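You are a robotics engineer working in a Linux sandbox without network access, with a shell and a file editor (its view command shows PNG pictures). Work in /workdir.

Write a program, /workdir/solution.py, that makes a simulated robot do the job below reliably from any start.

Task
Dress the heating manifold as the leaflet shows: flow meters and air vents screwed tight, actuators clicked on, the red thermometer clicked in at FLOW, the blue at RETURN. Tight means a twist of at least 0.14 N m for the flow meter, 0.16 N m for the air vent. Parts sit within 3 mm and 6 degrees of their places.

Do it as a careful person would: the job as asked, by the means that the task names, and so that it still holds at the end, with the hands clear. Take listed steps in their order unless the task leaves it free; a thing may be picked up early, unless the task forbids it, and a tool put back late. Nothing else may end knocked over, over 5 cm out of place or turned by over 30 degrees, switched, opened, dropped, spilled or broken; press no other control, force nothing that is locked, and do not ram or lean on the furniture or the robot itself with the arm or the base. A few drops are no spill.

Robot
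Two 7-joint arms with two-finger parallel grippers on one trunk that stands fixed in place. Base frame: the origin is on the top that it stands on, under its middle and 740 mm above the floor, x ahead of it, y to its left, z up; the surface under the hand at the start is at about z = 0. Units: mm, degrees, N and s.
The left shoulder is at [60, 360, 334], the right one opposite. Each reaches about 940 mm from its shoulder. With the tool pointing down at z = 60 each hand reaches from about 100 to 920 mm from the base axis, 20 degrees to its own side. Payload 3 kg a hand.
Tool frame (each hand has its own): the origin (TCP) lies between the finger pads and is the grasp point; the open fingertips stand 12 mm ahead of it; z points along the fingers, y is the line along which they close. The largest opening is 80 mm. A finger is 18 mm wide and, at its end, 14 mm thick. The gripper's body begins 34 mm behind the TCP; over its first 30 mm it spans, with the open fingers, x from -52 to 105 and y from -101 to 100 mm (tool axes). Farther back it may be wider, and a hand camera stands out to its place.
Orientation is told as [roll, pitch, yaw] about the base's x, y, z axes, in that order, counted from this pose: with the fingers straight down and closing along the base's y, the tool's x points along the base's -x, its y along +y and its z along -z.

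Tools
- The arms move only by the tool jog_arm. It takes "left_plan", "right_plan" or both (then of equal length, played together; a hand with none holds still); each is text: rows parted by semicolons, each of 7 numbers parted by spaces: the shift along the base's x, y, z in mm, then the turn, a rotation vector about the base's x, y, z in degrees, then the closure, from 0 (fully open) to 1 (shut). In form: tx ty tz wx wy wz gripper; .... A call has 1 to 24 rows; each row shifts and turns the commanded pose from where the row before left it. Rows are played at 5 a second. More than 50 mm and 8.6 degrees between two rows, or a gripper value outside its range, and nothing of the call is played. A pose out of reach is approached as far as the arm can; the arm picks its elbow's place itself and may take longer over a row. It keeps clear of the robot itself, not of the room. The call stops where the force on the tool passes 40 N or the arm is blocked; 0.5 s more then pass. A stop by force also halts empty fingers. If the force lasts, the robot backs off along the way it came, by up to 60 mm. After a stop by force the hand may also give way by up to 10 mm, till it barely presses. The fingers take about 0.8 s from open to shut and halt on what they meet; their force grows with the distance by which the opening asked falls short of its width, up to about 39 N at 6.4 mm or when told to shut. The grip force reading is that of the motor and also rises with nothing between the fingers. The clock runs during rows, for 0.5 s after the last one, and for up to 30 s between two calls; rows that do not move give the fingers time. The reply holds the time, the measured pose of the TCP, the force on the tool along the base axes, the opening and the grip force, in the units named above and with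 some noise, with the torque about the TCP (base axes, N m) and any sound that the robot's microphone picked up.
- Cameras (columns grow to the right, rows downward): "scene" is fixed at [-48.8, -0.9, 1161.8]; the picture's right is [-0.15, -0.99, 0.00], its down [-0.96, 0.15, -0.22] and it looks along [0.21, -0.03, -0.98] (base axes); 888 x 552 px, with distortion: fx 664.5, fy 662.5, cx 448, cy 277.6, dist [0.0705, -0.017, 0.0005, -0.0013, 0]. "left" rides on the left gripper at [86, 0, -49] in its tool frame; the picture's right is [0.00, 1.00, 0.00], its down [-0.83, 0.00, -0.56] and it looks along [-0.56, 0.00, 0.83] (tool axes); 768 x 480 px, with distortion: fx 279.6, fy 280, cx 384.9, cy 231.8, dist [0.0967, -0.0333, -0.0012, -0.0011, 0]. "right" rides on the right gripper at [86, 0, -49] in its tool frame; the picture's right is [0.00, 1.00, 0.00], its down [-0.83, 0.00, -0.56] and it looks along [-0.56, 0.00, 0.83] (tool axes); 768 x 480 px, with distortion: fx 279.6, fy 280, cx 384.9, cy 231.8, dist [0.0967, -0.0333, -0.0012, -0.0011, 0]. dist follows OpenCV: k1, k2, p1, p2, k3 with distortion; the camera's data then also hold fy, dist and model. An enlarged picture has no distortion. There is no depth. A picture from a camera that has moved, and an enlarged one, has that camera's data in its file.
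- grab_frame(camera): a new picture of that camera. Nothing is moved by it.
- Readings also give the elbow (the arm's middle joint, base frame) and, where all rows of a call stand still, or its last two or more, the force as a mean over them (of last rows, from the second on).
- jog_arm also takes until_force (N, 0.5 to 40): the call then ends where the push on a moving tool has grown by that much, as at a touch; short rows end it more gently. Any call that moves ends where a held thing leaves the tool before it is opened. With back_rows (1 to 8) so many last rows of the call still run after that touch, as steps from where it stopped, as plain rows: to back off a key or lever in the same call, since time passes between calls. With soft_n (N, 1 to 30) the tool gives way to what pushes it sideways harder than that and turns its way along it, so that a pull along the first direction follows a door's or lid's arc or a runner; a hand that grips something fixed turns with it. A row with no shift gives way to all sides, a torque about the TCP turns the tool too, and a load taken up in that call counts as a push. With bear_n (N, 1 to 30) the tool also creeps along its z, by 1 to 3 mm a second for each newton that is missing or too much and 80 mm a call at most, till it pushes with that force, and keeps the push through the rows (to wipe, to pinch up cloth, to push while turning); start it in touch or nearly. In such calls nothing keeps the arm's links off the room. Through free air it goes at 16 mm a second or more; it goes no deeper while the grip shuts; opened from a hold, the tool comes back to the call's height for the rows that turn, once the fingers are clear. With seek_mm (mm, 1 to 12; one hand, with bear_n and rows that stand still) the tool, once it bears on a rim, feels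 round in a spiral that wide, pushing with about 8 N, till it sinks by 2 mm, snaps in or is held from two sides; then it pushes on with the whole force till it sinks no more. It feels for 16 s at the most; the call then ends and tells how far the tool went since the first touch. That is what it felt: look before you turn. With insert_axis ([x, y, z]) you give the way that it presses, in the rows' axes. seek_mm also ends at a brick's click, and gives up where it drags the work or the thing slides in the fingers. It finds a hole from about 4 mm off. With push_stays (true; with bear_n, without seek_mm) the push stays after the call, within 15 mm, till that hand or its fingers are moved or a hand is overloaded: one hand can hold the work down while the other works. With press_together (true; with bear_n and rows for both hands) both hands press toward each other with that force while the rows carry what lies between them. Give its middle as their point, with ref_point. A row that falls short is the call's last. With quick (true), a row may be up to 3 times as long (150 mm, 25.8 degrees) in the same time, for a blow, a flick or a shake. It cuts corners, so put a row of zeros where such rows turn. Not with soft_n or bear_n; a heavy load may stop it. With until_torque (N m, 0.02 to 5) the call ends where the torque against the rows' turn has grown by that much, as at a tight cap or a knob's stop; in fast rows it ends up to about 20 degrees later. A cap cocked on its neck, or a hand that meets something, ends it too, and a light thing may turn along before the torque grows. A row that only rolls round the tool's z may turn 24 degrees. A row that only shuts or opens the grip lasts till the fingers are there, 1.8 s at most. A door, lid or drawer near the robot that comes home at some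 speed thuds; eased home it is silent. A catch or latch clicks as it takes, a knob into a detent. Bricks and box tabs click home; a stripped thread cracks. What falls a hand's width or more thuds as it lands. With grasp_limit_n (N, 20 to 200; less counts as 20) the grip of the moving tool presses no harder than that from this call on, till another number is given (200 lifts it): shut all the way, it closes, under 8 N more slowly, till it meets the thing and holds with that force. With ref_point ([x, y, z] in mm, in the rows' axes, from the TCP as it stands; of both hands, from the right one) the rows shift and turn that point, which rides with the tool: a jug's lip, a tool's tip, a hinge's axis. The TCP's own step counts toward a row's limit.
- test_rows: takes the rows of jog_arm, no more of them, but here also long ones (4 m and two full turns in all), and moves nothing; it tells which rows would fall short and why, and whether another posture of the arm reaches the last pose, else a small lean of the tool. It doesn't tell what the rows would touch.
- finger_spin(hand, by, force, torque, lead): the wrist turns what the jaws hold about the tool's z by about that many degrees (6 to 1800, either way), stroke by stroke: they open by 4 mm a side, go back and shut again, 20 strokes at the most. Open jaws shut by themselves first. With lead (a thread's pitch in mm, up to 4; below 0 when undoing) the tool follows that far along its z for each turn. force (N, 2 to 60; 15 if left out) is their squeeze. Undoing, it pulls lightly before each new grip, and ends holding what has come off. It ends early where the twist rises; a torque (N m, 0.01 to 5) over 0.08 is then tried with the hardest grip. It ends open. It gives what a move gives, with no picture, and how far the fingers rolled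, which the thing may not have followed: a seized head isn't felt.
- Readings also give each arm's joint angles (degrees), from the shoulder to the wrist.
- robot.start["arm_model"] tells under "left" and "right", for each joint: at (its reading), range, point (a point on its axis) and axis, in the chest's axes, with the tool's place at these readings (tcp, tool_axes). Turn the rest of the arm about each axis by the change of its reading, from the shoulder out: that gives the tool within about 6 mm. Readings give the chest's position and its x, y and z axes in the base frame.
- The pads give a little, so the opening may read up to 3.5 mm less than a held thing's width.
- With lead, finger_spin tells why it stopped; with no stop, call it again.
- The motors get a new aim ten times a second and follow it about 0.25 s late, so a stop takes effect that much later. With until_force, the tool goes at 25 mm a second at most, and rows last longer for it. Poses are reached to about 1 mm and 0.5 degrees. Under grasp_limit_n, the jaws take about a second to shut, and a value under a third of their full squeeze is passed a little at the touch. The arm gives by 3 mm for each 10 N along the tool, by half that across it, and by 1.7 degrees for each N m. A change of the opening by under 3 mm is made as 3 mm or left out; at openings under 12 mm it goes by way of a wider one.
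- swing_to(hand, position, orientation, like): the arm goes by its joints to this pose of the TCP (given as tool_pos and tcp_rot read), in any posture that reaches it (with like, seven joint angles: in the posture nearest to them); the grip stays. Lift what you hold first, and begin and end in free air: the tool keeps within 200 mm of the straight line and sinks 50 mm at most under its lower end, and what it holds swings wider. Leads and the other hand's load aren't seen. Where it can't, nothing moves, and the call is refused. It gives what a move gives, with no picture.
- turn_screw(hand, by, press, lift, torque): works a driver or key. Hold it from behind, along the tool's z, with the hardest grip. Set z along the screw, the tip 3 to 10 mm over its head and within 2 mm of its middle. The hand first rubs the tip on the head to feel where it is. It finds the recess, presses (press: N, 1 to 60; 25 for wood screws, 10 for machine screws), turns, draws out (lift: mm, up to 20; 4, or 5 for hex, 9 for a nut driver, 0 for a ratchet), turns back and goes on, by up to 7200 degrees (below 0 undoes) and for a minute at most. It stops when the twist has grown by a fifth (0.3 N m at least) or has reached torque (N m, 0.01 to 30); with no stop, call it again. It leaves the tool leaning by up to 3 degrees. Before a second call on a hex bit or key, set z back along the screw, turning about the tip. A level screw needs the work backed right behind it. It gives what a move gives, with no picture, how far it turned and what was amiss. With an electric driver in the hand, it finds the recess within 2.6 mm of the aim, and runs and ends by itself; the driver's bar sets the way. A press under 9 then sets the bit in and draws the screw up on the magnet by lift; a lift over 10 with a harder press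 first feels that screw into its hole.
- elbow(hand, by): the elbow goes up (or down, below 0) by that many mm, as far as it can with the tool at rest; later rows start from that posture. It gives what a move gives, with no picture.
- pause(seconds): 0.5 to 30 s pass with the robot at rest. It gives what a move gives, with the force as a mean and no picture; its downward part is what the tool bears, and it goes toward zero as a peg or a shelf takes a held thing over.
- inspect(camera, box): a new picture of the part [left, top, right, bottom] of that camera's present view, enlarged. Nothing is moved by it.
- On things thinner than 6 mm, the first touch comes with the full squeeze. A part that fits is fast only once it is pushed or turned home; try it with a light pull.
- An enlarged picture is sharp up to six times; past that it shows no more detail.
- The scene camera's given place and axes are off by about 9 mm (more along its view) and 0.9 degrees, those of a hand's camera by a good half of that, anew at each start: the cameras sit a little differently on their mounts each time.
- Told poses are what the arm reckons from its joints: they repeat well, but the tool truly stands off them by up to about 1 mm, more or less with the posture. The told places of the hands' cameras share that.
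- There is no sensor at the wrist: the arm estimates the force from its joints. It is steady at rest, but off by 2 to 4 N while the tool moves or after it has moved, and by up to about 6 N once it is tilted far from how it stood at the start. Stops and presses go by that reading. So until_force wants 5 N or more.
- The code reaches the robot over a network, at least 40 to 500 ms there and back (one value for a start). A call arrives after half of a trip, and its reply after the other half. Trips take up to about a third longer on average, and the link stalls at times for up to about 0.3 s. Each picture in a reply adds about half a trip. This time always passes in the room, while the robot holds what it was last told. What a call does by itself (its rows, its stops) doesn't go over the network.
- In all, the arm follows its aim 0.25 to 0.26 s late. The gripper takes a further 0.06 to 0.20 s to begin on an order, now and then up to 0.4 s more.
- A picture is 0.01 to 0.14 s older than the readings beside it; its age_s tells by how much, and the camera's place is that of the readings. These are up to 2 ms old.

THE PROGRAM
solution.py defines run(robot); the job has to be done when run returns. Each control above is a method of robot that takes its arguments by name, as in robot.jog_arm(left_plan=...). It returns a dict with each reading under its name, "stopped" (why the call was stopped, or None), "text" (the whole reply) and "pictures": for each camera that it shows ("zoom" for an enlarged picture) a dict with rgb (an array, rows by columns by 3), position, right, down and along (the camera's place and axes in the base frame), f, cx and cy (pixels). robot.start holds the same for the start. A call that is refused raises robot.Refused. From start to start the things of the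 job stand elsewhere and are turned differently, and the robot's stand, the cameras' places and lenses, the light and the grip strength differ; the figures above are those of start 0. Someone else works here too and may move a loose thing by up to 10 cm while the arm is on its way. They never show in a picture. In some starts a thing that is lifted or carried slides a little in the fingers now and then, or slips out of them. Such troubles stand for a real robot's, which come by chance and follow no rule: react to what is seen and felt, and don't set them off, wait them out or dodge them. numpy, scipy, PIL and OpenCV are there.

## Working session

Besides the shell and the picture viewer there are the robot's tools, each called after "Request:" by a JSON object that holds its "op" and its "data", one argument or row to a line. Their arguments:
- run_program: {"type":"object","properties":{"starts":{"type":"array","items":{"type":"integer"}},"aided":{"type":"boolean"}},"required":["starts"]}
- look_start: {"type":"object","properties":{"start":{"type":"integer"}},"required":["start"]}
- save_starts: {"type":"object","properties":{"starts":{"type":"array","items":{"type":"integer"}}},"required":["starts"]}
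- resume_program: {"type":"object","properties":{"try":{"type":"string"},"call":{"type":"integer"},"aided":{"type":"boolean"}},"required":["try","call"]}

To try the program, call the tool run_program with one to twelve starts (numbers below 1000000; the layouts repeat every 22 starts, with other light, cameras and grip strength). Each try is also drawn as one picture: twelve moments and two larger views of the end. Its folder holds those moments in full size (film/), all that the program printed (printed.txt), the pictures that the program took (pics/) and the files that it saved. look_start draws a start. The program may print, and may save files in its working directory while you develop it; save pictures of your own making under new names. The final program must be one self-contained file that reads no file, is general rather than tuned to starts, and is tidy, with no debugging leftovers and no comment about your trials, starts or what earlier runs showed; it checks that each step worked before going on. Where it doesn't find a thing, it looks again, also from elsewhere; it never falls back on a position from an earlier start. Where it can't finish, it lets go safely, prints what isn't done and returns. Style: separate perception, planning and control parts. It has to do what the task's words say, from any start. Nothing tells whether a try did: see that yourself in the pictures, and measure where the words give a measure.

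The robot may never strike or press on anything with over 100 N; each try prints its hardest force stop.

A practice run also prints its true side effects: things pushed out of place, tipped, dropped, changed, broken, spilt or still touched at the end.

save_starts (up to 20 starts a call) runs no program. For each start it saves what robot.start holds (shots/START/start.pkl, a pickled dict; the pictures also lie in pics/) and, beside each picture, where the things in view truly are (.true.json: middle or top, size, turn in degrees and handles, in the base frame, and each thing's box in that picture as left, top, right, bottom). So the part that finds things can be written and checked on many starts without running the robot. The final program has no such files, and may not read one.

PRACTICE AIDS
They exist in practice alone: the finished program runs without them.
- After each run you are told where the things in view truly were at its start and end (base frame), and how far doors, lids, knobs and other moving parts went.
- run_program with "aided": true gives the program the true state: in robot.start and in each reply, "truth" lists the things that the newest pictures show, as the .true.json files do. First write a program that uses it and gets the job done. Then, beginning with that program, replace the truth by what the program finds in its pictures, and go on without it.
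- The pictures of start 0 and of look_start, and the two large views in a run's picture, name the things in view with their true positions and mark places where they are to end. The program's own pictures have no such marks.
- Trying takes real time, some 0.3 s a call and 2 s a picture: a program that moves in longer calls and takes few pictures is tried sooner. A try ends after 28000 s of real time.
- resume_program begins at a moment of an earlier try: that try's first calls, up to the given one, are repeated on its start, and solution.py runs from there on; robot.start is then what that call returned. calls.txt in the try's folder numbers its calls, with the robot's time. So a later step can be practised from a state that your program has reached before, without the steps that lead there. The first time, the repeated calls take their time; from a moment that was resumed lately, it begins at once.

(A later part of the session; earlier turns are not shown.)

```bash
cd /workdir && cat src/10_shapes.py src/20_view.py
```

```text
# ======================================================================================
# What the things look like
# ======================================================================================

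BRASS, RED, BLUE, PALE, PLAIN = range(5)


class Lathe:
    """A solid of revolution. Its outline lists (radius, height, colour of the face that follows),
    from the underside outward, up the wall and inward across the top."""

    CELL = 0.2

    def __init__(self, outline):
        self.rh = np.array([corner[:2] for corner in outline], float)
        self.colours = np.array([corner[2] for corner in outline])
        self.radius, self.height = self.rh.max(0)
        self.core = np.zeros((int(self.height / self.CELL) + 8, int(self.radius / self.CELL) + 8), np.uint8)
        cv2.fillPoly(self.core, [np.int32(np.round(self.rh / self.CELL + [0, 3]))], 1)
        self.core = cv2.erode(self.core, np.ones((3, 3), np.uint8))
        self.step = np.roll(self.rh, -1, 0) - self.rh
        self.length = np.linalg.norm(self.step, axis=1)
        self.normal = unit(self.step[:, ::-1] * [1, -1])

    def _in_sight(self, points, eye):
        """Which points the solid itself does not hide; all in its own frame."""
        reach = np.arange(0.8, np.hypot(self.height, 2 * self.radius), 1.3)
        probe = points[:, None] + unit(eye - points)[:, None] * reach[:, None]
        col = np.clip(np.hypot(probe[..., 0], probe[..., 1]) / self.CELL + 0.5, 0, self.core.shape[1] - 1)
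        row = np.clip(probe[..., 2] / self.CELL + 3.5, 0, self.core.shape[0] - 1)
        return ~self.core[row.astype(int), col.astype(int)].any(1)

    @staticmethod
    def _points(r, h, phi):
        return np.stack(np.broadcast_arrays(r * np.cos(phi), r * np.sin(phi), h), -1).reshape(-1, 3)

    def edges(self, pose, eye, spacing):
        """Points and tangents of the rims and the silhouette that are seen from eye."""
        eye = pose.local(eye)
        toward, away = np.arctan2(eye[1], eye[0]), max(np.hypot(*eye[:2]), 1e-6)
        points, tangents = [], []
        for (r, h), (dr, dh), (nr, nh), length in zip(self.rh, self.step, self.normal, self.length):
            if r > 0:
                count = max(8, int(2 * np.pi * r / spacing))
                phi = toward + 2 * np.pi * np.arange(count) / count
                points.append(self._points(r, h, phi))
                tangents.append(self._points(1.0, 0.0, phi + np.pi / 2))
            grazing = (nr * r - nh * (eye[2] - h)) / (nr * away) if nr > 0.1 else 2
            if abs(grazing) < 1 and r + dr > 0:
                count = max(1, int(length / spacing))
                t = (np.arange(count) + 0.5) / count
                for phi in toward + np.arccos(grazing) * np.array([1, -1]):
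                    points.append(self._points(r + t * dr, h + t * dh, phi))
                    tangents.append(self._points(np.full(count, dr / length), dh / length, phi))
        points, tangents = np.vstack(points), np.vstack(tangents)
        seen = self._in_sight(points, eye)
        return pose(points[seen]), tangents[seen] @ pose.R.T

    def skin(self, pose, eye, spacing):
        """Points on the coloured faces that are seen from eye, their colours and their apparent areas."""
        eye = pose.local(eye)
        points, colours, areas = [], [], []
        for (r, h), (dr, dh), (nr, nh), length, colour in zip(self.rh, self.step, self.normal, self.length,
                                                              self.colours):
            if colour == PLAIN or r + dr / 2 <= 0:
                continue
            rows, count = max(1, int(length / spacing)), max(8, int(2 * np.pi * (r + dr / 2) / spacing))
            t, phi = grid((np.arange(rows) + 0.5) / rows, 2 * np.pi * np.arange(count) / count).T
            face = self._points(r + t * dr, h + t * dh, phi)
            facing = np.sum(self._points(nr, nh, phi) * unit(eye - face), 1)
            front = facing > 0.25
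            points.append(face[front])
            colours.append(np.full(front.sum(), colour))
            areas.append((facing * length / rows * 2 * np.pi * (r + t * dr) / count)[front])
        points = np.vstack(points)
        seen = self._in_sight(points, eye)
        return pose(points[seen]), np.concatenate(colours)[seen], np.concatenate(areas)[seen]


class Kind(Lathe):
    """One sort of part. Besides standing on its foot it may rest with its axis at the given tilts, the likeliest first.
    It is searched for by its mark: a colour and the height at which there is most of it."""

    def __init__(self, name, count, outline, hull, mark, tilts):
        super().__init__(outline)
        self.name, self.count, self.mark, self.tilts = name, count, mark, tilts
        self.solids = [Solid.rod(low * UP, high * UP, radius) for radius, low, high in hull]

    def resting(self, place, heading=0.0, tilt=0.0):
        """The pose with the middle of the part over a place, and its lowest point at the level of that place."""
        axis = direction(heading, tilt)
        foot = np.array(place, float) - axis * self.height / 2
        foot[2] = place[2] + np.max(self.rh @ [np.hypot(*axis[:2]), -axis[2]])
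        return Pose.along(foot, axis)

    def settled(self, tilt):
        """The tilt at which the part comes to rest when it is let go at a tilt."""
        return min((0.0, *self.tilts), key=lambda rest: abs(rest - tilt))

    def middle(self, pose):
        return pose.at(self.height / 2)


def thermometer(name, colour):
    return Kind(name, 1, [(0, 0, PLAIN), (4, 0, PALE), (4, 18, colour), (20, 18, colour), (20, 30.5, colour),
                          (18.5, 32, colour), (16.5, 32, PALE), (0, 32, PLAIN)],
                hull=[(4, 0, 18), (20, 18, 32)], mark=(colour, 28), tilts=(48.4, 90.0, 180.0))


METER = Kind("flow meter", 4, [(0, 12, PLAIN), (8.5, 12, PLAIN), (8.5, 0, BRASS), (12, 0, BRASS), (12, 20, BRASS),
                               (10, 22, BRASS), (8, 22, PALE), (8, 34.7, PLAIN), (8, 38, PALE), (8, 54, PALE),
                               (6, 56, PALE), (0, 56, PLAIN)],
             hull=[(12, 0, 22), (8, 22, 56)], mark=(BRASS, 11), tilts=(96.7,))
VENT = Kind("air vent", 2, [(0, 12, PLAIN), (9, 12, PLAIN), (9, 0, BRASS), (13.5, 0, BRASS), (13.5, 14, BRASS),
                            (16, 16.3, BRASS), (16, 42, BRASS), (13, 46, BRASS), (5, 46, PLAIN), (5, 54, PLAIN),
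                            (0, 54, PLAIN)],
            hull=[(16, 0, 46), (5, 46, 54)], mark=(BRASS, 24), tilts=(90.0,))
COLLAR = Kind("locking collar", 4, [(12.6, 0, PLAIN), (17, 0, RED), (17, 16, RED), (13.8, 16, RED), (12.6, 14.8, RED)],
              hull=[(17, 0, 16)], mark=(RED, 12), tilts=(90.0,))
RING = Kind("adapter ring", 4, [(12.4, 0, PLAIN), (16.5, 0, PALE), (16.5, 11, PALE), (13.4, 11, PALE),
                                (12.4, 10, PALE)],
            hull=[(16.5, 0, 11)], mark=(PALE, 8), tilts=(90.0,))
ACTUATOR = Kind("actuator", 4, [(0, 19, PLAIN), (17, 19, PLAIN), (17, 1.5, PLAIN), (18.5, 0, PALE), (20.5, 0, PALE),
                                (20.5, 46, PALE), (18, 50, PALE), (10.3, 50, BLUE), (10.3, 53, BLUE), (0, 53, PLAIN)],
                hull=[(20.5, 0, 50), (10, 50, 53)], mark=(PALE, 25), tilts=(90.0, 180.0))
DIALS = RED_DIAL, BLUE_DIAL = thermometer("red thermometer", RED), thermometer("blue thermometer", BLUE)
KINDS = (METER, VENT, COLLAR, RED_DIAL, BLUE_DIAL, RING, ACTUATOR)


def stud(radius, height, chamfer):
    return Lathe([(0, 0, PLAIN), (radius, 0, BRASS), (radius, height - chamfer, BRASS),
                  (radius - chamfer, height, BRASS), (0, height, PLAIN)])


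class Manifold:
    """The manifold and what stands with it, in a frame on the table under the first RETURN valve."""

    BAR, FLOW, RETURN = 66.5, 90.0, 0.0
    BOARD, RACK = Solid.box((-41, 131), (-255, 110), (-50, 10)), Solid.box((164, 194), (-42, 62), (-50, 24))
    CIRCUITS, VENT_END, WELL_END = (0.0, -50.0, -100.0, -150.0), -215.0, 69.0
    METER_STUD, VENT_STUD, VALVE = stud(7.75, 10.4, 1), stud(8.5, 10.4, 1), stud(12, 12.5, 1.5)
    WELL = Lathe([(4.4, 0, PLAIN), (9, 0, BRASS), (9, 19.6, BRASS), (5.85, 19.6, PLAIN), (4.4, 18.2, PLAIN)])
    MIDDLE = np.array([45.0, -70.0, BAR])

    def __init__(self, pose):
        self.pose = pose

    def on_bar(self, bar, y, height=0.0):
        return self.pose * Pose([bar, y, self.BAR + height])

    @property
    def fittings(self):
        """The turned brass fittings on the bars, each with its pose."""
        rows = [(self.METER_STUD, self.FLOW, y) for y in self.CIRCUITS]
        rows += [(self.VALVE, self.RETURN, y) for y in self.CIRCUITS]
        for bar in (self.FLOW, self.RETURN):
            rows += [(self.VENT_STUD, bar, self.VENT_END), (self.WELL, bar, self.WELL_END)]
        return [(shape, self.on_bar(bar, y)) for shape, bar, y in rows]

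    @cached_property
    def bars(self):
        """The bars and their ball valves, with the room under them."""
        return [solid.moved(self.pose) for bar in (self.FLOW, self.RETURN)
                for solid in (Solid.box((bar - 16, bar + 16), (-233, 101), (10, self.BAR)),
                              Solid.box((bar - 19, bar + 19), (40, 101), (10, self.BAR - 2)))]

    @cached_property
    def solids(self):
        """Bars, board, the thermometers' rack and the two walls of the corner."""
        walls = [Solid.box((435, 900), (-900, 1500), (-50, 2000)), Solid.box((-900, 900), (-1200, -660), (-50, 2000))]
        return self.bars + [solid.moved(self.pose) for solid in (self.BOARD, self.RACK, *walls)]

    def ground(self, point):
        """The place under a point where a part would rest: on the board, in a hole of the rack or on the table."""
        local = self.pose.local([[*point[:2], 0]])
        level = 10.0 if self.BOARD.distance(local)[0] < 0 else 6.0 if self.RACK.distance(local)[0] < 0 else 0.0
        return np.array([*point[:2], level])

    def on_table(self, points):
        """Which points lie over the table between the robot's stand and the walls."""
        x, y, _ = np.moveaxis(self.pose.local(points), -1, 0)
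        return (points[..., 0] > -20) & (x < 425) & (y > -655) & (y < 640)


class Leaflet:
    """The sloping sheet, in a frame at the middle of its foot with z up the slope."""

    width, height = 430.0, 308.0
    USUAL = Pose([234, -44, 0], turn(30 * EY))

    @classmethod
    def solid(cls, pose, wider=0.0):
        half = cls.width / 2 + wider
        return Solid.box((0, 150), (-half, half), (-90, cls.height + 4)).moved(pose)

    @classmethod
    def edges(cls, pose, eye, spacing):
        foot, side = span(cls.width / 2, 4 * spacing), np.arange(0, cls.height / 2, 4 * spacing)
        points = np.vstack([grid([0], foot, [0]), grid([0], [-cls.width / 2, cls.width / 2], side)])
        return pose(points), np.repeat([EY, UP], [len(foot), 2 * len(side)], 0) @ pose.R.T


# The gripper in its tool frame, and the robot's own stand in the base frame.
HAND_CAMERA = Pose([86, 0, -49], np.column_stack([EY, unit([-0.827, 0, -0.562]), unit([-0.562, 0, 0.827])]))
HAND = [Solid.box((-21, 21), (-101, 101), (-108, -34)), Solid.box((-52, -21), (-23, 23), (-82, -45)),
        Solid.box((-13, 13), (-13, 13), (-25, 2)).moved(HAND_CAMERA),
        Solid.box((21, 87), (-13, 13), (-108, -64)), Solid.rod([0, 0, -108], [0, 0, -210], 50)]
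STAND = [Solid.rod([0, 0, -50], [0, 0, 60], 48), Solid.box((-60, 65), (-24, 24), (60, 130)),
         Solid.rod([0, 0, 130], [0, 0, 1300], 30),
         *(solid.moved(Pose([60, y, 0])) for y in (360, -360)
           for solid in (Solid.box((-155, 28), (-95, 95), (-50, 20)), Solid.box((-155, 0), (-75, 75), (0, 130)),
                         Solid.rod(-50 * UP, 70 * UP, 74), Solid.rod(70 * UP, 400 * UP, 64)))]
# The room into which the robot does not let an elbow go, and that round the arms' bases which it bars to a hand.
TRUNK = Solid.rod(200 * UP, 1300 * UP, 76)
KEEP_OUT = [Solid.rod([60, y, -50], [60, y, top], radius) for y in (360, -360) for top, radius in ((95, 101), (440, 95))]


def fingers(opening):
    half = opening / 2
    return [Solid.box((-x, x), sorted((side * half, side * (half + thick))), z)
            for side in (1, -1)
            for x, thick, z in ((9, 15, (-6, 12)), (10, 18, (-14, -6)), (10, 22, (-23, -14)), (11, 27, (-34, -23)))]




# ======================================================================================
# Perception
# ======================================================================================


class Camera:
    """What is learnt about a hand camera: its error on the mount and the colour that the table has for it."""

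    def __init__(self):
        self.error = Pose(np.zeros(3))
        self.table = None


class View:
    """One picture, the camera's place and the known solids that may hide things in it."""

    def __init__(self, picture, camera, screens=()):
        self.rgb, self.camera, self.screens = picture["rgb"], camera, list(screens)
        axes = np.transpose([picture["right"], picture["down"], picture["along"]])
        self.told = Pose(picture["position"], Rotation.from_matrix(axes).as_matrix())
        self.focal = np.array([picture["f"], picture.get("fy", picture["f"])])
        self.centre = np.array([picture["cx"], picture["cy"]])
        self.lens = np.array(picture.get("dist", np.zeros(5)), float)
        self.size = np.array(self.rgb.shape[1::-1])
        self.smoothed = {}

    @property
    def pose(self):
        return self.told * self.camera.error

    def image(self, local):
        """Pixels of points that are given in the camera's frame."""
        depth = np.maximum(local[..., 2], 1.0)
        x, y = local[..., 0] / depth, local[..., 1] / depth
        k1, k2, p1, p2, k3 = self.lens
        r2 = np.minimum(x * x + y * y, 2.6)
        gain = 1 + r2 * (k1 + r2 * (k2 + r2 * k3))
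        bent = [x * gain + 2 * p1 * x * y + p2 * (r2 + 2 * x * x), y * gain + 2 * p2 * x * y + p1 * (r2 + 2 * y * y)]
        return np.stack(bent, -1) * self.focal + self.centre

    def rays(self, pixels):
        matrix = np.array([[self.focal[0], 0, self.centre[0]], [0, self.focal[1], self.centre[1]], [0, 0, 1]])
        flat = cv2.undistortPoints(np.reshape(pixels, (-1, 1, 2)).astype(float), matrix, self.lens)[:, 0]
        return np.c_[flat, np.ones(len(flat))] @ self.pose.R.T

    def on_level(self, pixels, z):
        rays = self.rays(pixels)
        return self.pose.p + rays * ((z - self.pose.p[2]) / np.minimum(rays[:, 2:], -1e-6))

    def scale(self, point):
        """Pixels to the millimetre at a point."""
        return self.focal[0] / max(self.pose.local(point)[2], 1.0)

    def behind(self, solids):
        """The same picture, with more things that may hide parts of it."""
        view = copy.copy(self)
        view.screens = self.screens + list(solids)
        vars(view).pop("depth", None)
        return view

    @cached_property
    def depth(self):
        """How far the sight is free, at every fourth pixel."""
        columns, rows = (np.arange(2, size, 4) for size in self.size)
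        rays, free = self.rays(grid(rows, columns)[:, ::-1]), np.full(len(rows) * len(columns), 1e4)
        for solid in self.screens:
            free = np.minimum(free, solid.first_hit(self.pose.p, rays))
        return cv2.erode(free.reshape(len(rows), -1).astype(np.float32), np.ones((3, 3)))

    def look(self, points):
        """The pixels of points, and whether each is in sight."""
        local = self.pose.local(points)
        pixels = self.image(local)
        cell = np.clip(pixels, 0, self.size - 1).astype(int) // 4
        inside = np.all((pixels > 5) & (pixels < self.size - 6), -1) & (local[..., 2] > 20)
        return pixels, inside & (local[..., 2] < self.depth[cell[..., 1], cell[..., 0]] + 6)

    def tones(self, blur):
        """Logarithms of brightness, of red over green and of green over blue."""
        blur = round(max(blur, 0.6) * 2) / 2
        if blur not in self.smoothed:
            mix = np.array([[0.2, 0.4, 0.1], [1, -1, 0], [0, 1, -1]], np.float32)
            self.smoothed[blur] = cv2.GaussianBlur(np.log(self.rgb + np.float32(12)) @ mix.T, (0, 0), blur)
        return self.smoothed[blur]

    @cached_property
    def colours(self):
        """For each pixel, how much it looks like BRASS, RED, BLUE and PALE; the table is the reference."""
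        red, yellow = np.moveaxis(self.tones(1)[..., 1:] - self.camera.table, -1, 0)
        is_red, is_blue = ramp(red - 0.3 * yellow, 0.2, 0.45), ramp(red + yellow, -0.7, -0.95)
        is_brass = ramp(yellow, 0.12, 0.35) * (1 - is_red)
        is_pale = ramp(red + yellow, -0.1, -0.25) * (1 - is_blue) * (1 - is_red)
        return np.dstack([is_brass, is_red, is_blue, is_pale]).astype(np.float32)


def sample(image, pixels):
    flat = pixels.reshape(-1, pixels.shape[-2], 2).astype(np.float32)
    values = cv2.remap(image, flat, None, cv2.INTER_LINEAR, borderMode=cv2.BORDER_REPLICATE)
    return values.reshape(*pixels.shape[:-1], -1)


def learn_table(camera, views):
    """Most of the ground in front of the robot is bare table."""
    ground = grid(np.arange(150, 600, 10), np.arange(-550, 550, 10), [0])
    tones = []
    for view in views:
        pixels, seen = view.look(ground)
        tones.append(sample(view.tones(1), pixels)[seen, 1:])
    camera.table = np.median(np.vstack(tones), 0)


def across(view, points, tangents):
    """Unit vectors in the picture at right angles to an outline."""
    ahead, here = (view.image(view.pose.local(p)) for p in (points + 0.1 * tangents, points))
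    return unit(ahead - here)[:, ::-1] * [1, -1]


def match_edges(view, shape, pose, reach):
    """Pairs points of a shape's outline with the nearest clear edges in the picture."""
    scale = view.scale(pose.at(shape.height / 2))
    points, tangents = shape.edges(pose, view.pose.p, max(1.0, 1.5 / scale))
    pixels, seen = view.look(points)
    if seen.sum() < 10:
        return None
    points, pixels, normals = points[seen], pixels[seen], across(view, points[seen], tangents[seen])
    reach = max(reach * scale, 1.0)
    steps = np.arange(-np.ceil(2 * reach) - 2, np.ceil(2 * reach) + 3) / 2
    line = pixels[:, None] + normals[:, None] * steps[:, None]
    beside = normals[:, None, ::-1] * [1, -1] * max(0.4 * scale, 0.7)
    tones = view.tones(min(0.4 * scale, 1.5))
    profile = sum(sample(tones, line + side * beside) for side in (-1, 0, 1)) / 3
    slope = np.linalg.norm(profile[:, 2:] - profile[:, :-2], axis=2)
    before, here, after, steps = slope[:, :-2], slope[:, 1:-1], slope[:, 2:], steps[2:-2]
    merit = np.minimum(here, 0.3) * ((here > before) & (here >= after)) * np.exp(-(steps / reach) ** 2)
    best = np.arange(len(points)), merit.argmax(1)
    bend = np.minimum(before[best] - 2 * here[best] + after[best], -1e-9)
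    found = pixels + normals * (steps[best[1]] + 0.25 * (before[best] - after[best]) / bend)[:, None]
    clear = merit[best] > 0.012
    return pose.local(points[clear]), normals[clear], found[clear], reach


def fit(arrange, spreads, reaches):
    """Finds the numbers with which outlines lie best on the edges in their pictures.

    arrange(numbers) lists (view, shape, pose); the numbers start at zero and are expected within spreads."""
    spreads, numbers = np.array(spreads, float), np.zeros(len(spreads))
    for reach in reaches:
        matches = [match_edges(*sighting, reach) for sighting in arrange(numbers)]

        def misses(trial):
            rows = [np.zeros(0)]
            for (view, _, pose), match in zip(arrange(trial), matches):
                if match:
                    points, normals, found, pixels = match
                    rows.append(np.sum((view.image(view.pose.local(pose(points))) - found) * normals, 1) / pixels)
            return np.concatenate(rows) * 2.5

        miss = misses(numbers)
        slopes = np.column_stack([(misses(numbers + step) - miss) / 0.01 for step in np.diag(spreads) * 0.01])
        change = np.zeros(len(spreads))
        for _ in range(4):
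            weighted = slopes.T / (1 + (miss + slopes @ change) ** 2) / 10
            change = -np.linalg.solve(weighted @ slopes + np.eye(len(change)), weighted @ miss + numbers / spreads)
        numbers = numbers + change * spreads
    return numbers


def flat_pose(x, y, heading):
    return Pose([x, y, 0], turn(heading * UP))


def find_manifold(views):
    """Slides the pattern of brass fittings and bare steel over the pictures."""
    plain = Manifold(Pose(-Manifold.MIDDLE * [1, 1, 0]))
    brass = np.array([pose.at(shape.height / 2) for shape, pose in plain.fittings])
    steel = plain.pose(grid([plain.RETURN, plain.FLOW], [25, -25, -75, -125, -185], [plain.BAR]))
    xs, ys = np.arange(0, 720, 3.0), np.arange(-600, 600, 3.0)
    maps = []
    for colour, level in ((BRASS, brass[0, 2]), (PALE, plain.BAR)):
        looks = [(view, *view.look(grid(xs, ys, [level]).reshape(len(xs), -1, 3))) for view in views]
        total = sum(sample(view.colours, pixels)[..., colour] * seen for view, pixels, seen in looks)
        maps.append(cv2.GaussianBlur(total / (sum(seen for *_, seen in looks) + 0.1), (0, 0), 1.5).astype(np.float32))
    best = (0.0, None)
    for heading in span(60, 3):
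        score = 1.0
        for image, points in zip(maps, (brass, steel)):
            shifts = np.round(flat_pose(0, 0, heading)(points)[:, :2] / 3).astype(int)
            score = score * sum(np.roll(image, -shift, (0, 1)) for shift in shifts) / len(shifts)
        i, j = np.unravel_index(score.argmax(), score.shape)
        if score[i, j] > best[0]:
            best = (score[i, j], flat_pose(xs[i], ys[j], heading) * plain.pose)
    return Manifold(best[1]) if best[0] > 0.3 else None


def align_view(view, manifold):
    """The shift of the manifold over the table with which its fittings look most like brass in one view."""
    shifts = grid(span(18, 1.5), span(18, 1.5), [0])
    score = np.zeros(len(shifts))
    for shape, pose in manifold.fittings:
        points, _, areas = shape.skin(pose, view.pose.p, 4.0)
        pixels, seen = view.look(points + shifts[:, None])
        score += (sample(view.colours, pixels)[..., BRASS] * seen) @ areas
    return shifts[score.argmax()]


def calibrate(camera, views, manifold):
    """Finds the error of one camera's mount together with the manifold's exact pose."""
    feet = np.array([pose.p for _, pose in manifold.fittings])
    views = [view for view in views if view.look(feet + 10 * UP)[1].sum() >= 4]
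    targets = [unit(view.pose.local(feet + align_view(view, manifold))) for view in views]
    spreads = np.array([10, 10, 3, 6, 6, 6, 0.7, 0.7, 0.7])

    def arrange(numbers):
        camera.error = Pose(numbers[3:6], turn(numbers[6:]))
        return Manifold(manifold.pose * flat_pose(*numbers[:3]))

    def misses(numbers):
        points = np.array([pose.p for _, pose in arrange(numbers).fittings])
        rows = [(unit(view.pose.local(points)) - target).ravel() * 100 for view, target in zip(views, targets)]
        return np.concatenate([*rows, numbers / spreads])

    rough = least_squares(misses, np.zeros(len(spreads)), loss="soft_l1").x

    def sightings(numbers):
        fittings = arrange(rough + numbers).fittings
        return [(view, shape, pose) for view in views for shape, pose in fittings]

    return arrange(rough + fit(sightings, spreads, (3, 2.5, 2, 1.5, 1, 0.7, 0.7)))


def find_leaflet(views, manifold):
    """The leaflet stands behind the manifold, more or less to one side."""
    usual = manifold.pose * Leaflet.USUAL
    ys = span(600, 2)
    strip = usual(grid([0], ys, [10, 25, 40, 55]).reshape(len(ys), -1, 3))
    looks = [(view, *view.look(strip)) for view in views]
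    pale = sum(np.sum((sample(view.colours, pixels)[..., PALE] - 0.5) * seen, 1) for view, pixels, seen in looks)
    pale /= sum(seen.sum(1) for *_, seen in looks) + 0.1
    rough = usual * Pose(EY * ys[np.convolve(pale, np.ones(int(Leaflet.width / 2)), "same").argmax()])

    def place(numbers):
        return rough.turned(turn(numbers[2] * UP), rough.p).shifted([*numbers[:2], 0])

    return place(fit(lambda numbers: [(view, Leaflet, place(numbers)) for view in views], (10, 10, 3), (12, 8, 5, 3)))
```

```bash
cd /workdir && cat src/30_find.py src/60_arm.py
```

```text
LIKELY, SURE = 0.45, 0.75
IN_PLACE = np.zeros((1, 3))


def colour_match(view, kind, pose, shifts):
    """For each shift of a pose: how well the part's faces have their colours, and how much of them is in sight."""
    points, colours, areas = kind.skin(pose, view.pose.p, 3.5)
    pixels, seen = view.look(points + shifts[:, None])
    agree = np.take_along_axis(sample(view.colours, pixels), colours[None, :, None], 2)[..., 0]
    weights = seen * areas / np.sqrt(np.bincount(colours, areas))[colours]
    return np.sum(agree * weights, 1) / (weights.sum(1) + 1e-6), seen @ areas / areas.sum()


def edge_match(view, kind, pose, shifts, tolerance):
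    """For each shift of a pose: how much of the part's outline lies on edges of the picture."""
    points, tangents = kind.edges(pose, view.pose.p, 3.5)
    pixels, seen = view.look(points + shifts[:, None])
    scale = view.scale(kind.middle(pose))
    blur = max(tolerance * scale, 1.0)
    normals = across(view, points, tangents) * 1.3 * blur
    tones = view.tones(blur * 0.8)
    over, along = (np.linalg.norm(sample(tones, pixels + way) - sample(tones, pixels - way), axis=2)
                   for way in (normals, normals[:, ::-1] * [1, -1]))
    flat = pixels[len(shifts) // 2] / scale
    weights = seen / np.sum(ramp(np.linalg.norm(flat - flat[:, None], axis=2), 3, 0), 1)
    return np.sum(ramp(over - 2 * along, 0.01, 0.1) * weights, 1) / (weights.sum(1) + 1e-6)


def likeness(view, kind, pose, shifts=IN_PLACE, tolerance=0.7):
    """For each shift of a pose: how well the picture shows the part there (0 to 1), and how much of it is in sight."""
    colour, in_sight = colour_match(view, kind, pose, shifts)
    return np.sqrt(colour * edge_match(view, kind, pose, shifts, tolerance)), in_sight


def best_views(views, kind, pose, count):
    """The views that show most of a part, and show it largest."""
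    probes = pose(grid([-kind.radius, kind.radius], [-kind.radius, kind.radius], [0.3, 0.9]) * [0.7, 0.7, kind.height])
    merits = []
    for view in views:
        steep = unit(view.pose.p - pose.p)[2]
        merits.append(view.look(probes)[1].mean() ** 3 * view.scale(pose.p) * ramp(steep, 0.2, 0.8))
    return [views[i] for i in np.argsort(merits)[::-1][:count] if merits[i] > 0.25 * max(merits) > 0]


def judge(views, kind, pose, shifts=IN_PLACE, tolerance=0.7):
    """The likeness over several views, for each shift."""
    if not views:
        return np.zeros(len(shifts))
    scores, weights = np.moveaxis([likeness(view, kind, pose, shifts, tolerance) for view in views], 1, 0)
    return np.sum(scores * weights ** 2, 0) / np.maximum(np.sum(weights ** 2, 0), 0.3 * len(views))


def refine(views, shape, pose, spreads, reaches, frame=np.eye(3)):
    """Fits a pose to the pictures. The spreads are those of its shift and its turn, in the axes of frame."""
    middle = pose.at(shape.height / 2)

    def place(numbers):
        return pose.turned(turn(frame @ numbers[3:]), middle).shifted(frame @ numbers[:3])

    return place(fit(lambda numbers: [(view, shape, place(numbers)) for view in views], spreads, reaches))


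def refine_resting(views, kind, pose, manifold, reaches=(2.5, 1.8, 1.2, 0.8)):
    """Fits a part that rests on the ground. Only a thermometer may lean on something at an angle of its own."""
    tilt = kind.settled(angle_between(pose.axis, UP))
    if 20 < tilt < 70:
        return refine(views, kind, pose, (4, 4, 2, 8, 8, 10), reaches)
    fitted = refine(views, kind, pose, (4, 4, 0.4, 0.4, 0.4, 10), reaches)
    return kind.resting(manifold.ground(kind.middle(fitted)), heading_of(fitted.axis), tilt)


def colour_peaks(views, colour, level, size, cells):
    """The cells over which the views agree most on a colour at some height."""
    total, count = np.zeros((2, *cells.shape[:2]), np.float32)
    for view in views:
        pixels, seen = view.look(cells + level * UP)
        total += sample(view.colours, pixels)[..., colour] * seen
        count += seen
    pitch = np.linalg.norm(cells[0, 0] - cells[0, 1])
    share = cv2.GaussianBlur(total / np.maximum(count, 1), (0, 0), 0.75 * size / pitch)
    return cells[(share >= cv2.dilate(share, np.ones((7, 7)))) & (share > 0.08)]


def guesses(views, kind, tilt, manifold, cells):
    """Rough poses of what might be parts of a kind that rest at a tilt."""
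    colour, height = kind.mark
    shifts = grid(*[span(max(8, 0.7 * kind.radius), 2)] * 2, [0])
    poses = [kind.resting(np.zeros(3), heading, tilt) for heading in range(0, 360 if tilt % 180 else 1, 15)]
    for peak in colour_peaks(views, colour, poses[0].at(height)[2], kind.radius, cells):
        placed = [pose.shifted(manifold.ground(peak) - pose.at(height) * [1, 1, 0]) for pose in poses]
        chosen = best_views(views, kind, placed[0], 2)
        if judge(chosen, kind, placed[0], shifts, 2.0).max() < 0.15:
            continue
        scores = np.array([judge(chosen, kind, pose, shifts, 1.5) for pose in placed])
        best = scores.max(1)
        for i in np.argsort(best)[::-1]:
            if best[i] > max(0.3, 0.8 * best.max()) and best[i] >= max(best[i - 1], best[(i + 1) % len(best)]):
                yield placed[i].shifted(shifts[scores[i].argmax()])


def sunk_in(kind, pose, solids):
    """Whether a part would stand inside one of the solids."""
    core = pose(np.outer([kind.mark[1], 0.75 * kind.height], UP))
    return any(solid.distance(core).min() < 4 for solid in solids)


def find_parts(views, manifold, kinds, middle, reach, taken):
    """Lists (score, kind, pose) for the loose parts near a place and outside the taken room, the surest first."""
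    xs, ys = (middle[i] + span(reach[i], 3) for i in range(2))
    cells = grid(xs, ys, [0]).reshape(len(xs), len(ys), 3)
    found = []
    for kind, tilt in ((kind, tilt) for kind in kinds for tilt in (0.0, *kind.tilts)):
        for pose in guesses(views, kind, tilt, manifold, cells):
            if manifold.on_table(pose.p) and not sunk_in(kind, pose, taken):
                chosen = best_views(views, kind, pose, 4)
                pose = refine_resting(chosen, kind, pose, manifold)
                found.append((float(judge(chosen, kind, pose)[0]), kind, pose))
    kept, taken = [], list(taken)
    for score, kind, pose in sorted(found, key=lambda entry: -entry[0]):
        if score > LIKELY and not sunk_in(kind, pose, taken):
            kept.append((score, kind, pose))
            taken += [solid.moved(pose) for solid in kind.solids]
    return kept


def is_gone(views, kind, pose):
    """Whether the pictures have a good sight of a part's place and do not show it there."""
    clear = [view for view in best_views(views, kind, pose, 3)
             if likeness(view, kind, pose)[1][0] > 0.9 and view.scale(pose.p) > 0.7]
    shifts = grid(span(3, 1.5), span(3, 1.5), [0])
    return bool(clear) and max(judge([view], kind, pose, shifts).max() for view in clear) < 0.8 * LIKELY


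def locate_resting(views, kind, pose, manifold):
    """The exact pose of a part that rests about where it is expected, and how sure that is."""
    shifts = grid(span(6, 1), span(6, 1), [0])
    pose = pose.shifted(shifts[judge(views, kind, pose, shifts, 1.0).argmax()])
    pose = refine_resting(views, kind, pose, manifold, (2, 1.5, 1, 0.7, 0.5))
    return pose, float(judge(views, kind, pose, tolerance=0.5)[0])


def locate_held(view, kind, pose, tool):
    """The exact pose of a part between the fingers, where it may have slid or swung, and how sure that is.
    A grey part is told by its outline alone, since what lies behind it is often grey as well."""

    def merit(candidate, shifts, tolerance):
        colour = 1.0 if kind.mark[0] == PALE else colour_match(view, kind, candidate, shifts)[0]
        slide = np.linalg.norm(kind.middle(candidate) + shifts - kind.middle(pose), axis=1)
        return (np.sqrt(colour) * edge_match(view, kind, candidate, shifts, tolerance)
                - slide / 80 - angle_between(candidate.axis, pose.axis) / 150)

    shifts, starts = grid(span(8, 1), [0], span(11, 1)) @ tool.R.T, []
    for swing in span(20, 5):
        swung = pose.turned(turn(swing * tool.R[:, 1]), tool.p)
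        merits = merit(swung, shifts, 0.7)
        starts.append((merits.max(), swung.shifted(shifts[merits.argmax()])))
    starts = [pose] + [start for _, start in sorted(starts, key=lambda entry: -entry[0])[:4]]
    fits = [refine([view], kind, start, (3, 0.7, 3, 0.7, 4, 0.7), (2, 1.5, 1, 0.7, 0.5, 0.4), tool.R) for start in starts]
    best = max(fits, key=lambda fitted: merit(fitted, IN_PLACE, 0.3)[0])
    return best, float(edge_match(view, kind, best, IN_PLACE, 0.4)[0])


def locate_guide(view, shape, pose):
    """The shift over the table that puts a stud, a well or a fitted part where the picture shows it."""
    return refine([view], shape, pose, (1.5, 1.5, 0.1, 0.1, 0.1, 0.1), (2, 1.5, 1, 0.7, 0.5)).p - pose.p


def locate_fitted(view, kind, pose):
    """The pose of a part on its guide, where it may stand too high, and how sure that is."""
    rises = grid([0], [0], np.arange(-2, 16, 0.5))
    pose = pose.shifted(rises[judge([view], kind, pose, rises, 0.5).argmax()])
    pose = refine([view], kind, pose, (0.3, 0.3, 2, 1, 1, 0.1), (1.2, 0.8, 0.6, 0.4))
    return pose, float(judge([view], kind, pose, tolerance=0.5)[0])


# ======================================================================================
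# Control
# ======================================================================================

STILL = np.zeros(6)


class Trouble(Exception):
    """A step did not go as planned."""


class OutOfReach(Trouble):
    """An arm cannot get to where it was sent."""


@dataclass
class Load:
    """What a gripper holds: the part, its pose in the tool's frame and its width between the fingers."""

    part: Part
    held: Pose
    width: float


class Link:
    """Passes calls to the robot, and keeps its newest readings and what it has heard."""

    def __init__(self, robot):
        self.robot = robot
        self.readings, self.heard = dict(robot.start), ""

    def __call__(self, name, **arguments):
        try:
            reply = getattr(self.robot, name)(**arguments)
        except self.robot.Refused as refusal:
            raise Trouble(f"{name} was refused: {refusal}") from None
        if "time" in reply:
            self.readings = reply
            self.heard += "".join(line for line in reply["text"].splitlines() if line.startswith("heard"))
        return reply


class Arm:
    """One arm with its gripper and its camera. Its aim is the pose that it was last told to hold."""

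    def __init__(self, link, side):
        self.link, self.side, self.camera = link, side, Camera()
        start = link.robot.start
        chest = Pose(start["chest position"], np.transpose(start["chest axes"]))
        self.chain = Chain(start["arm_model"][side], chest)
        self.aim, self.opening = self.pose, self.width
        self.load, self.manifold = None, None

    def _read(self, name):
        return np.array(self.link.readings[f"{self.side}_{name}"], float)

    @property
    def pose(self):
        R = Rotation.from_euler("xyz", self._read("tcp_rot"), degrees=True).as_matrix()
        return Pose(self._read("tool_pos"), R @ TOOL_DOWN)

    @property
    def joints(self):
        return self._read("joint angles")

    @property
    def width(self):
        return float(self._read("grip_width"))

    @property
    def twist(self):
        """The torque with which the tool turns a screw in."""
        return float(-self._read("torque") @ self.aim.axis)

    def _plan(self, rows):
        closure = np.clip(1 - self.opening / 80, 0, 1)
        return {f"{self.side}_plan": ";".join(" ".join(f"{value:.3f}" for value in (*row, closure)) for row in rows)}

    def jog(self, rows, **options):
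        reply = self.link("jog_arm", **self._plan(rows), **options)
        for row in rows:
            self.aim = Pose(self.aim.p + row[:3], turn(row[3:]) @ self.aim.R)
        if reply["stopped"] or "bear_n" in options or not self.pose.is_near(self.aim, 4, 3):
            self.aim = self.pose
        self._check_load()
        return reply

    def line(self, target, step=30.0, **options):
        """Moves straight toward a pose."""
        offset = self.aim.offset_to(target)
        count = int(max(np.linalg.norm(offset[:3]) / step, np.linalg.norm(offset[3:]) / 8)) + 1
        return self.jog([offset / count] * min(count, 23) + [STILL], **options)

    def settle(self, target):
        """Moves straight through free air to a pose, as exactly as the arm can."""
        self.line(target)
        if not self.pose.is_near(target, 1.3, 1):
            self.aim = self.pose
            self.line(target)
        if not self.pose.is_near(target, 2, 1.5):
            raise OutOfReach(f"the {self.side} arm does not get to its place")

    def roll(self, angle):
        """Turns the tool about its own axis, the way that tightens a screw if the angle is positive."""
        count = int(abs(angle) / 15) + 1
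        self.jog([np.r_[0, 0, 0, self.aim.axis * angle / count]] * count + [STILL])

    def wrench(self, angle):
        """Rolls the way that tightens a screw, and creeps to a halt so that the twist stays on."""
        self.jog([np.r_[0, 0, 0, self.aim.axis * step] for step in [(angle - 6) / 3] * 3 + [1.0] * 6])

    def make_room_to_roll(self, wanted, angles=(0.0,)):
        """Rolls by one of some angles, or as nearly as leaves the wrist room; returns how far it can then roll either way."""
        room = []
        for way, to_limit in ((-1, self.chain.high[6] - self.joints[6]), (1, self.joints[6] - self.chain.low[6])):
            text = self.link("test_rows", **self._plan([np.r_[0, 0, 0, self.aim.axis * way * 8]] * 24))["text"]
            short = re.search(r"fall short: row (\d+)", text)
            room.append(min(to_limit, 8 * (int(short[1]) - 1.5) if short else 192))
        half = min(wanted, sum(room) / 2)
        allowed = np.clip(angles, half - room[0], room[1] - half)
        self.roll(allowed[np.argmin(np.abs(allowed - angles) + np.abs(allowed) / 20)])
        return half

    def push(self, force, rows=8, **options):
        """Bears straight down with a force."""
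        self.jog([STILL] * rows, bear_n=force, insert_axis=[0, 0, -1], **options)

    def spin(self, angle, **options):
        """Turns a screw by strokes, as far as the wrist has room; tells whether something put a stop to it."""
        reply = self.link("finger_spin", hand=self.side, by=round(angle), **options)
        self.aim, self.opening = self.pose, self.width
        return "stopped: " in reply["text"]

    def swing(self, q):
        """Goes to a posture by the joints. A swing that is refused is made in halves, and a short one by rows."""
        target = self.chain.forward(q)[0]
        rpy = Rotation.from_matrix(target.R @ TOOL_DOWN.T).as_euler("xyz", degrees=True)
        try:
            reply = self.link("swing_to", hand=self.side, position=target.p.round(2).tolist(),
                              orientation=rpy.round(3).tolist(), like=np.round(q, 1).tolist())
            self.aim = target if self.pose.is_near(target, 4, 3) and not reply["stopped"] else self.pose
        except Trouble:
            if np.abs(q - self.joints).max() > 12:
                self.swing((self.joints + q) / 2)
                self.swing(q)
            else:
                self.line(target)
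        self._check_load()
        if not self.pose.is_near(target, 10, 5):
            raise OutOfReach(f"the {self.side} arm stopped on its way")

    def _check_load(self):
        if self.load and self.width < self.load.width / 2:
            name, self.load = self.load.part.kind.name, None
            raise Trouble(f"the {name} slipped out of the fingers")

    def grip(self, force=200):
        self.opening = 0.0
        self.jog([STILL] * 2, grasp_limit_n=force)

    def open(self, width):
        self.load, self.opening = None, width
        self.jog([STILL] * 2)

    def set_down(self):
        """Lowers the load onto whatever is below it, and lets go."""
        high = self.aim
        self.line(high.shifted(-high.p[2] * UP), until_force=8)
        self.open(min(80.0, self.width + 12))
        self.line(high)

    def _view(self, picture, screens):
        return View(picture, self.camera, [solid.moved(self.pose) for solid in fingers(self.width)] + screens)

    def picture(self, screens):
        return self._view(self.link("grab_frame", camera=self.side)["pictures"][self.side], screens)

    def close_up(self, point, radius, screens):
        """An enlarged picture of a ball round a point."""
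        lens = self._view(self.link.robot.start["pictures"][self.side], [])
        local = (self.pose * HAND_CAMERA * self.camera.error).local(point)
        half = np.minimum(lens.focal[0] * radius / max(local[2], 20) * np.array([1.6, 1]), lens.size / 2)
        middle = np.clip(lens.image(local), half, lens.size - half)
        box = np.round(np.r_[middle - half, middle + half]).astype(int).tolist()
        return self._view(self.link("inspect", camera=self.side, box=box)["pictures"]["zoom"], screens)
```

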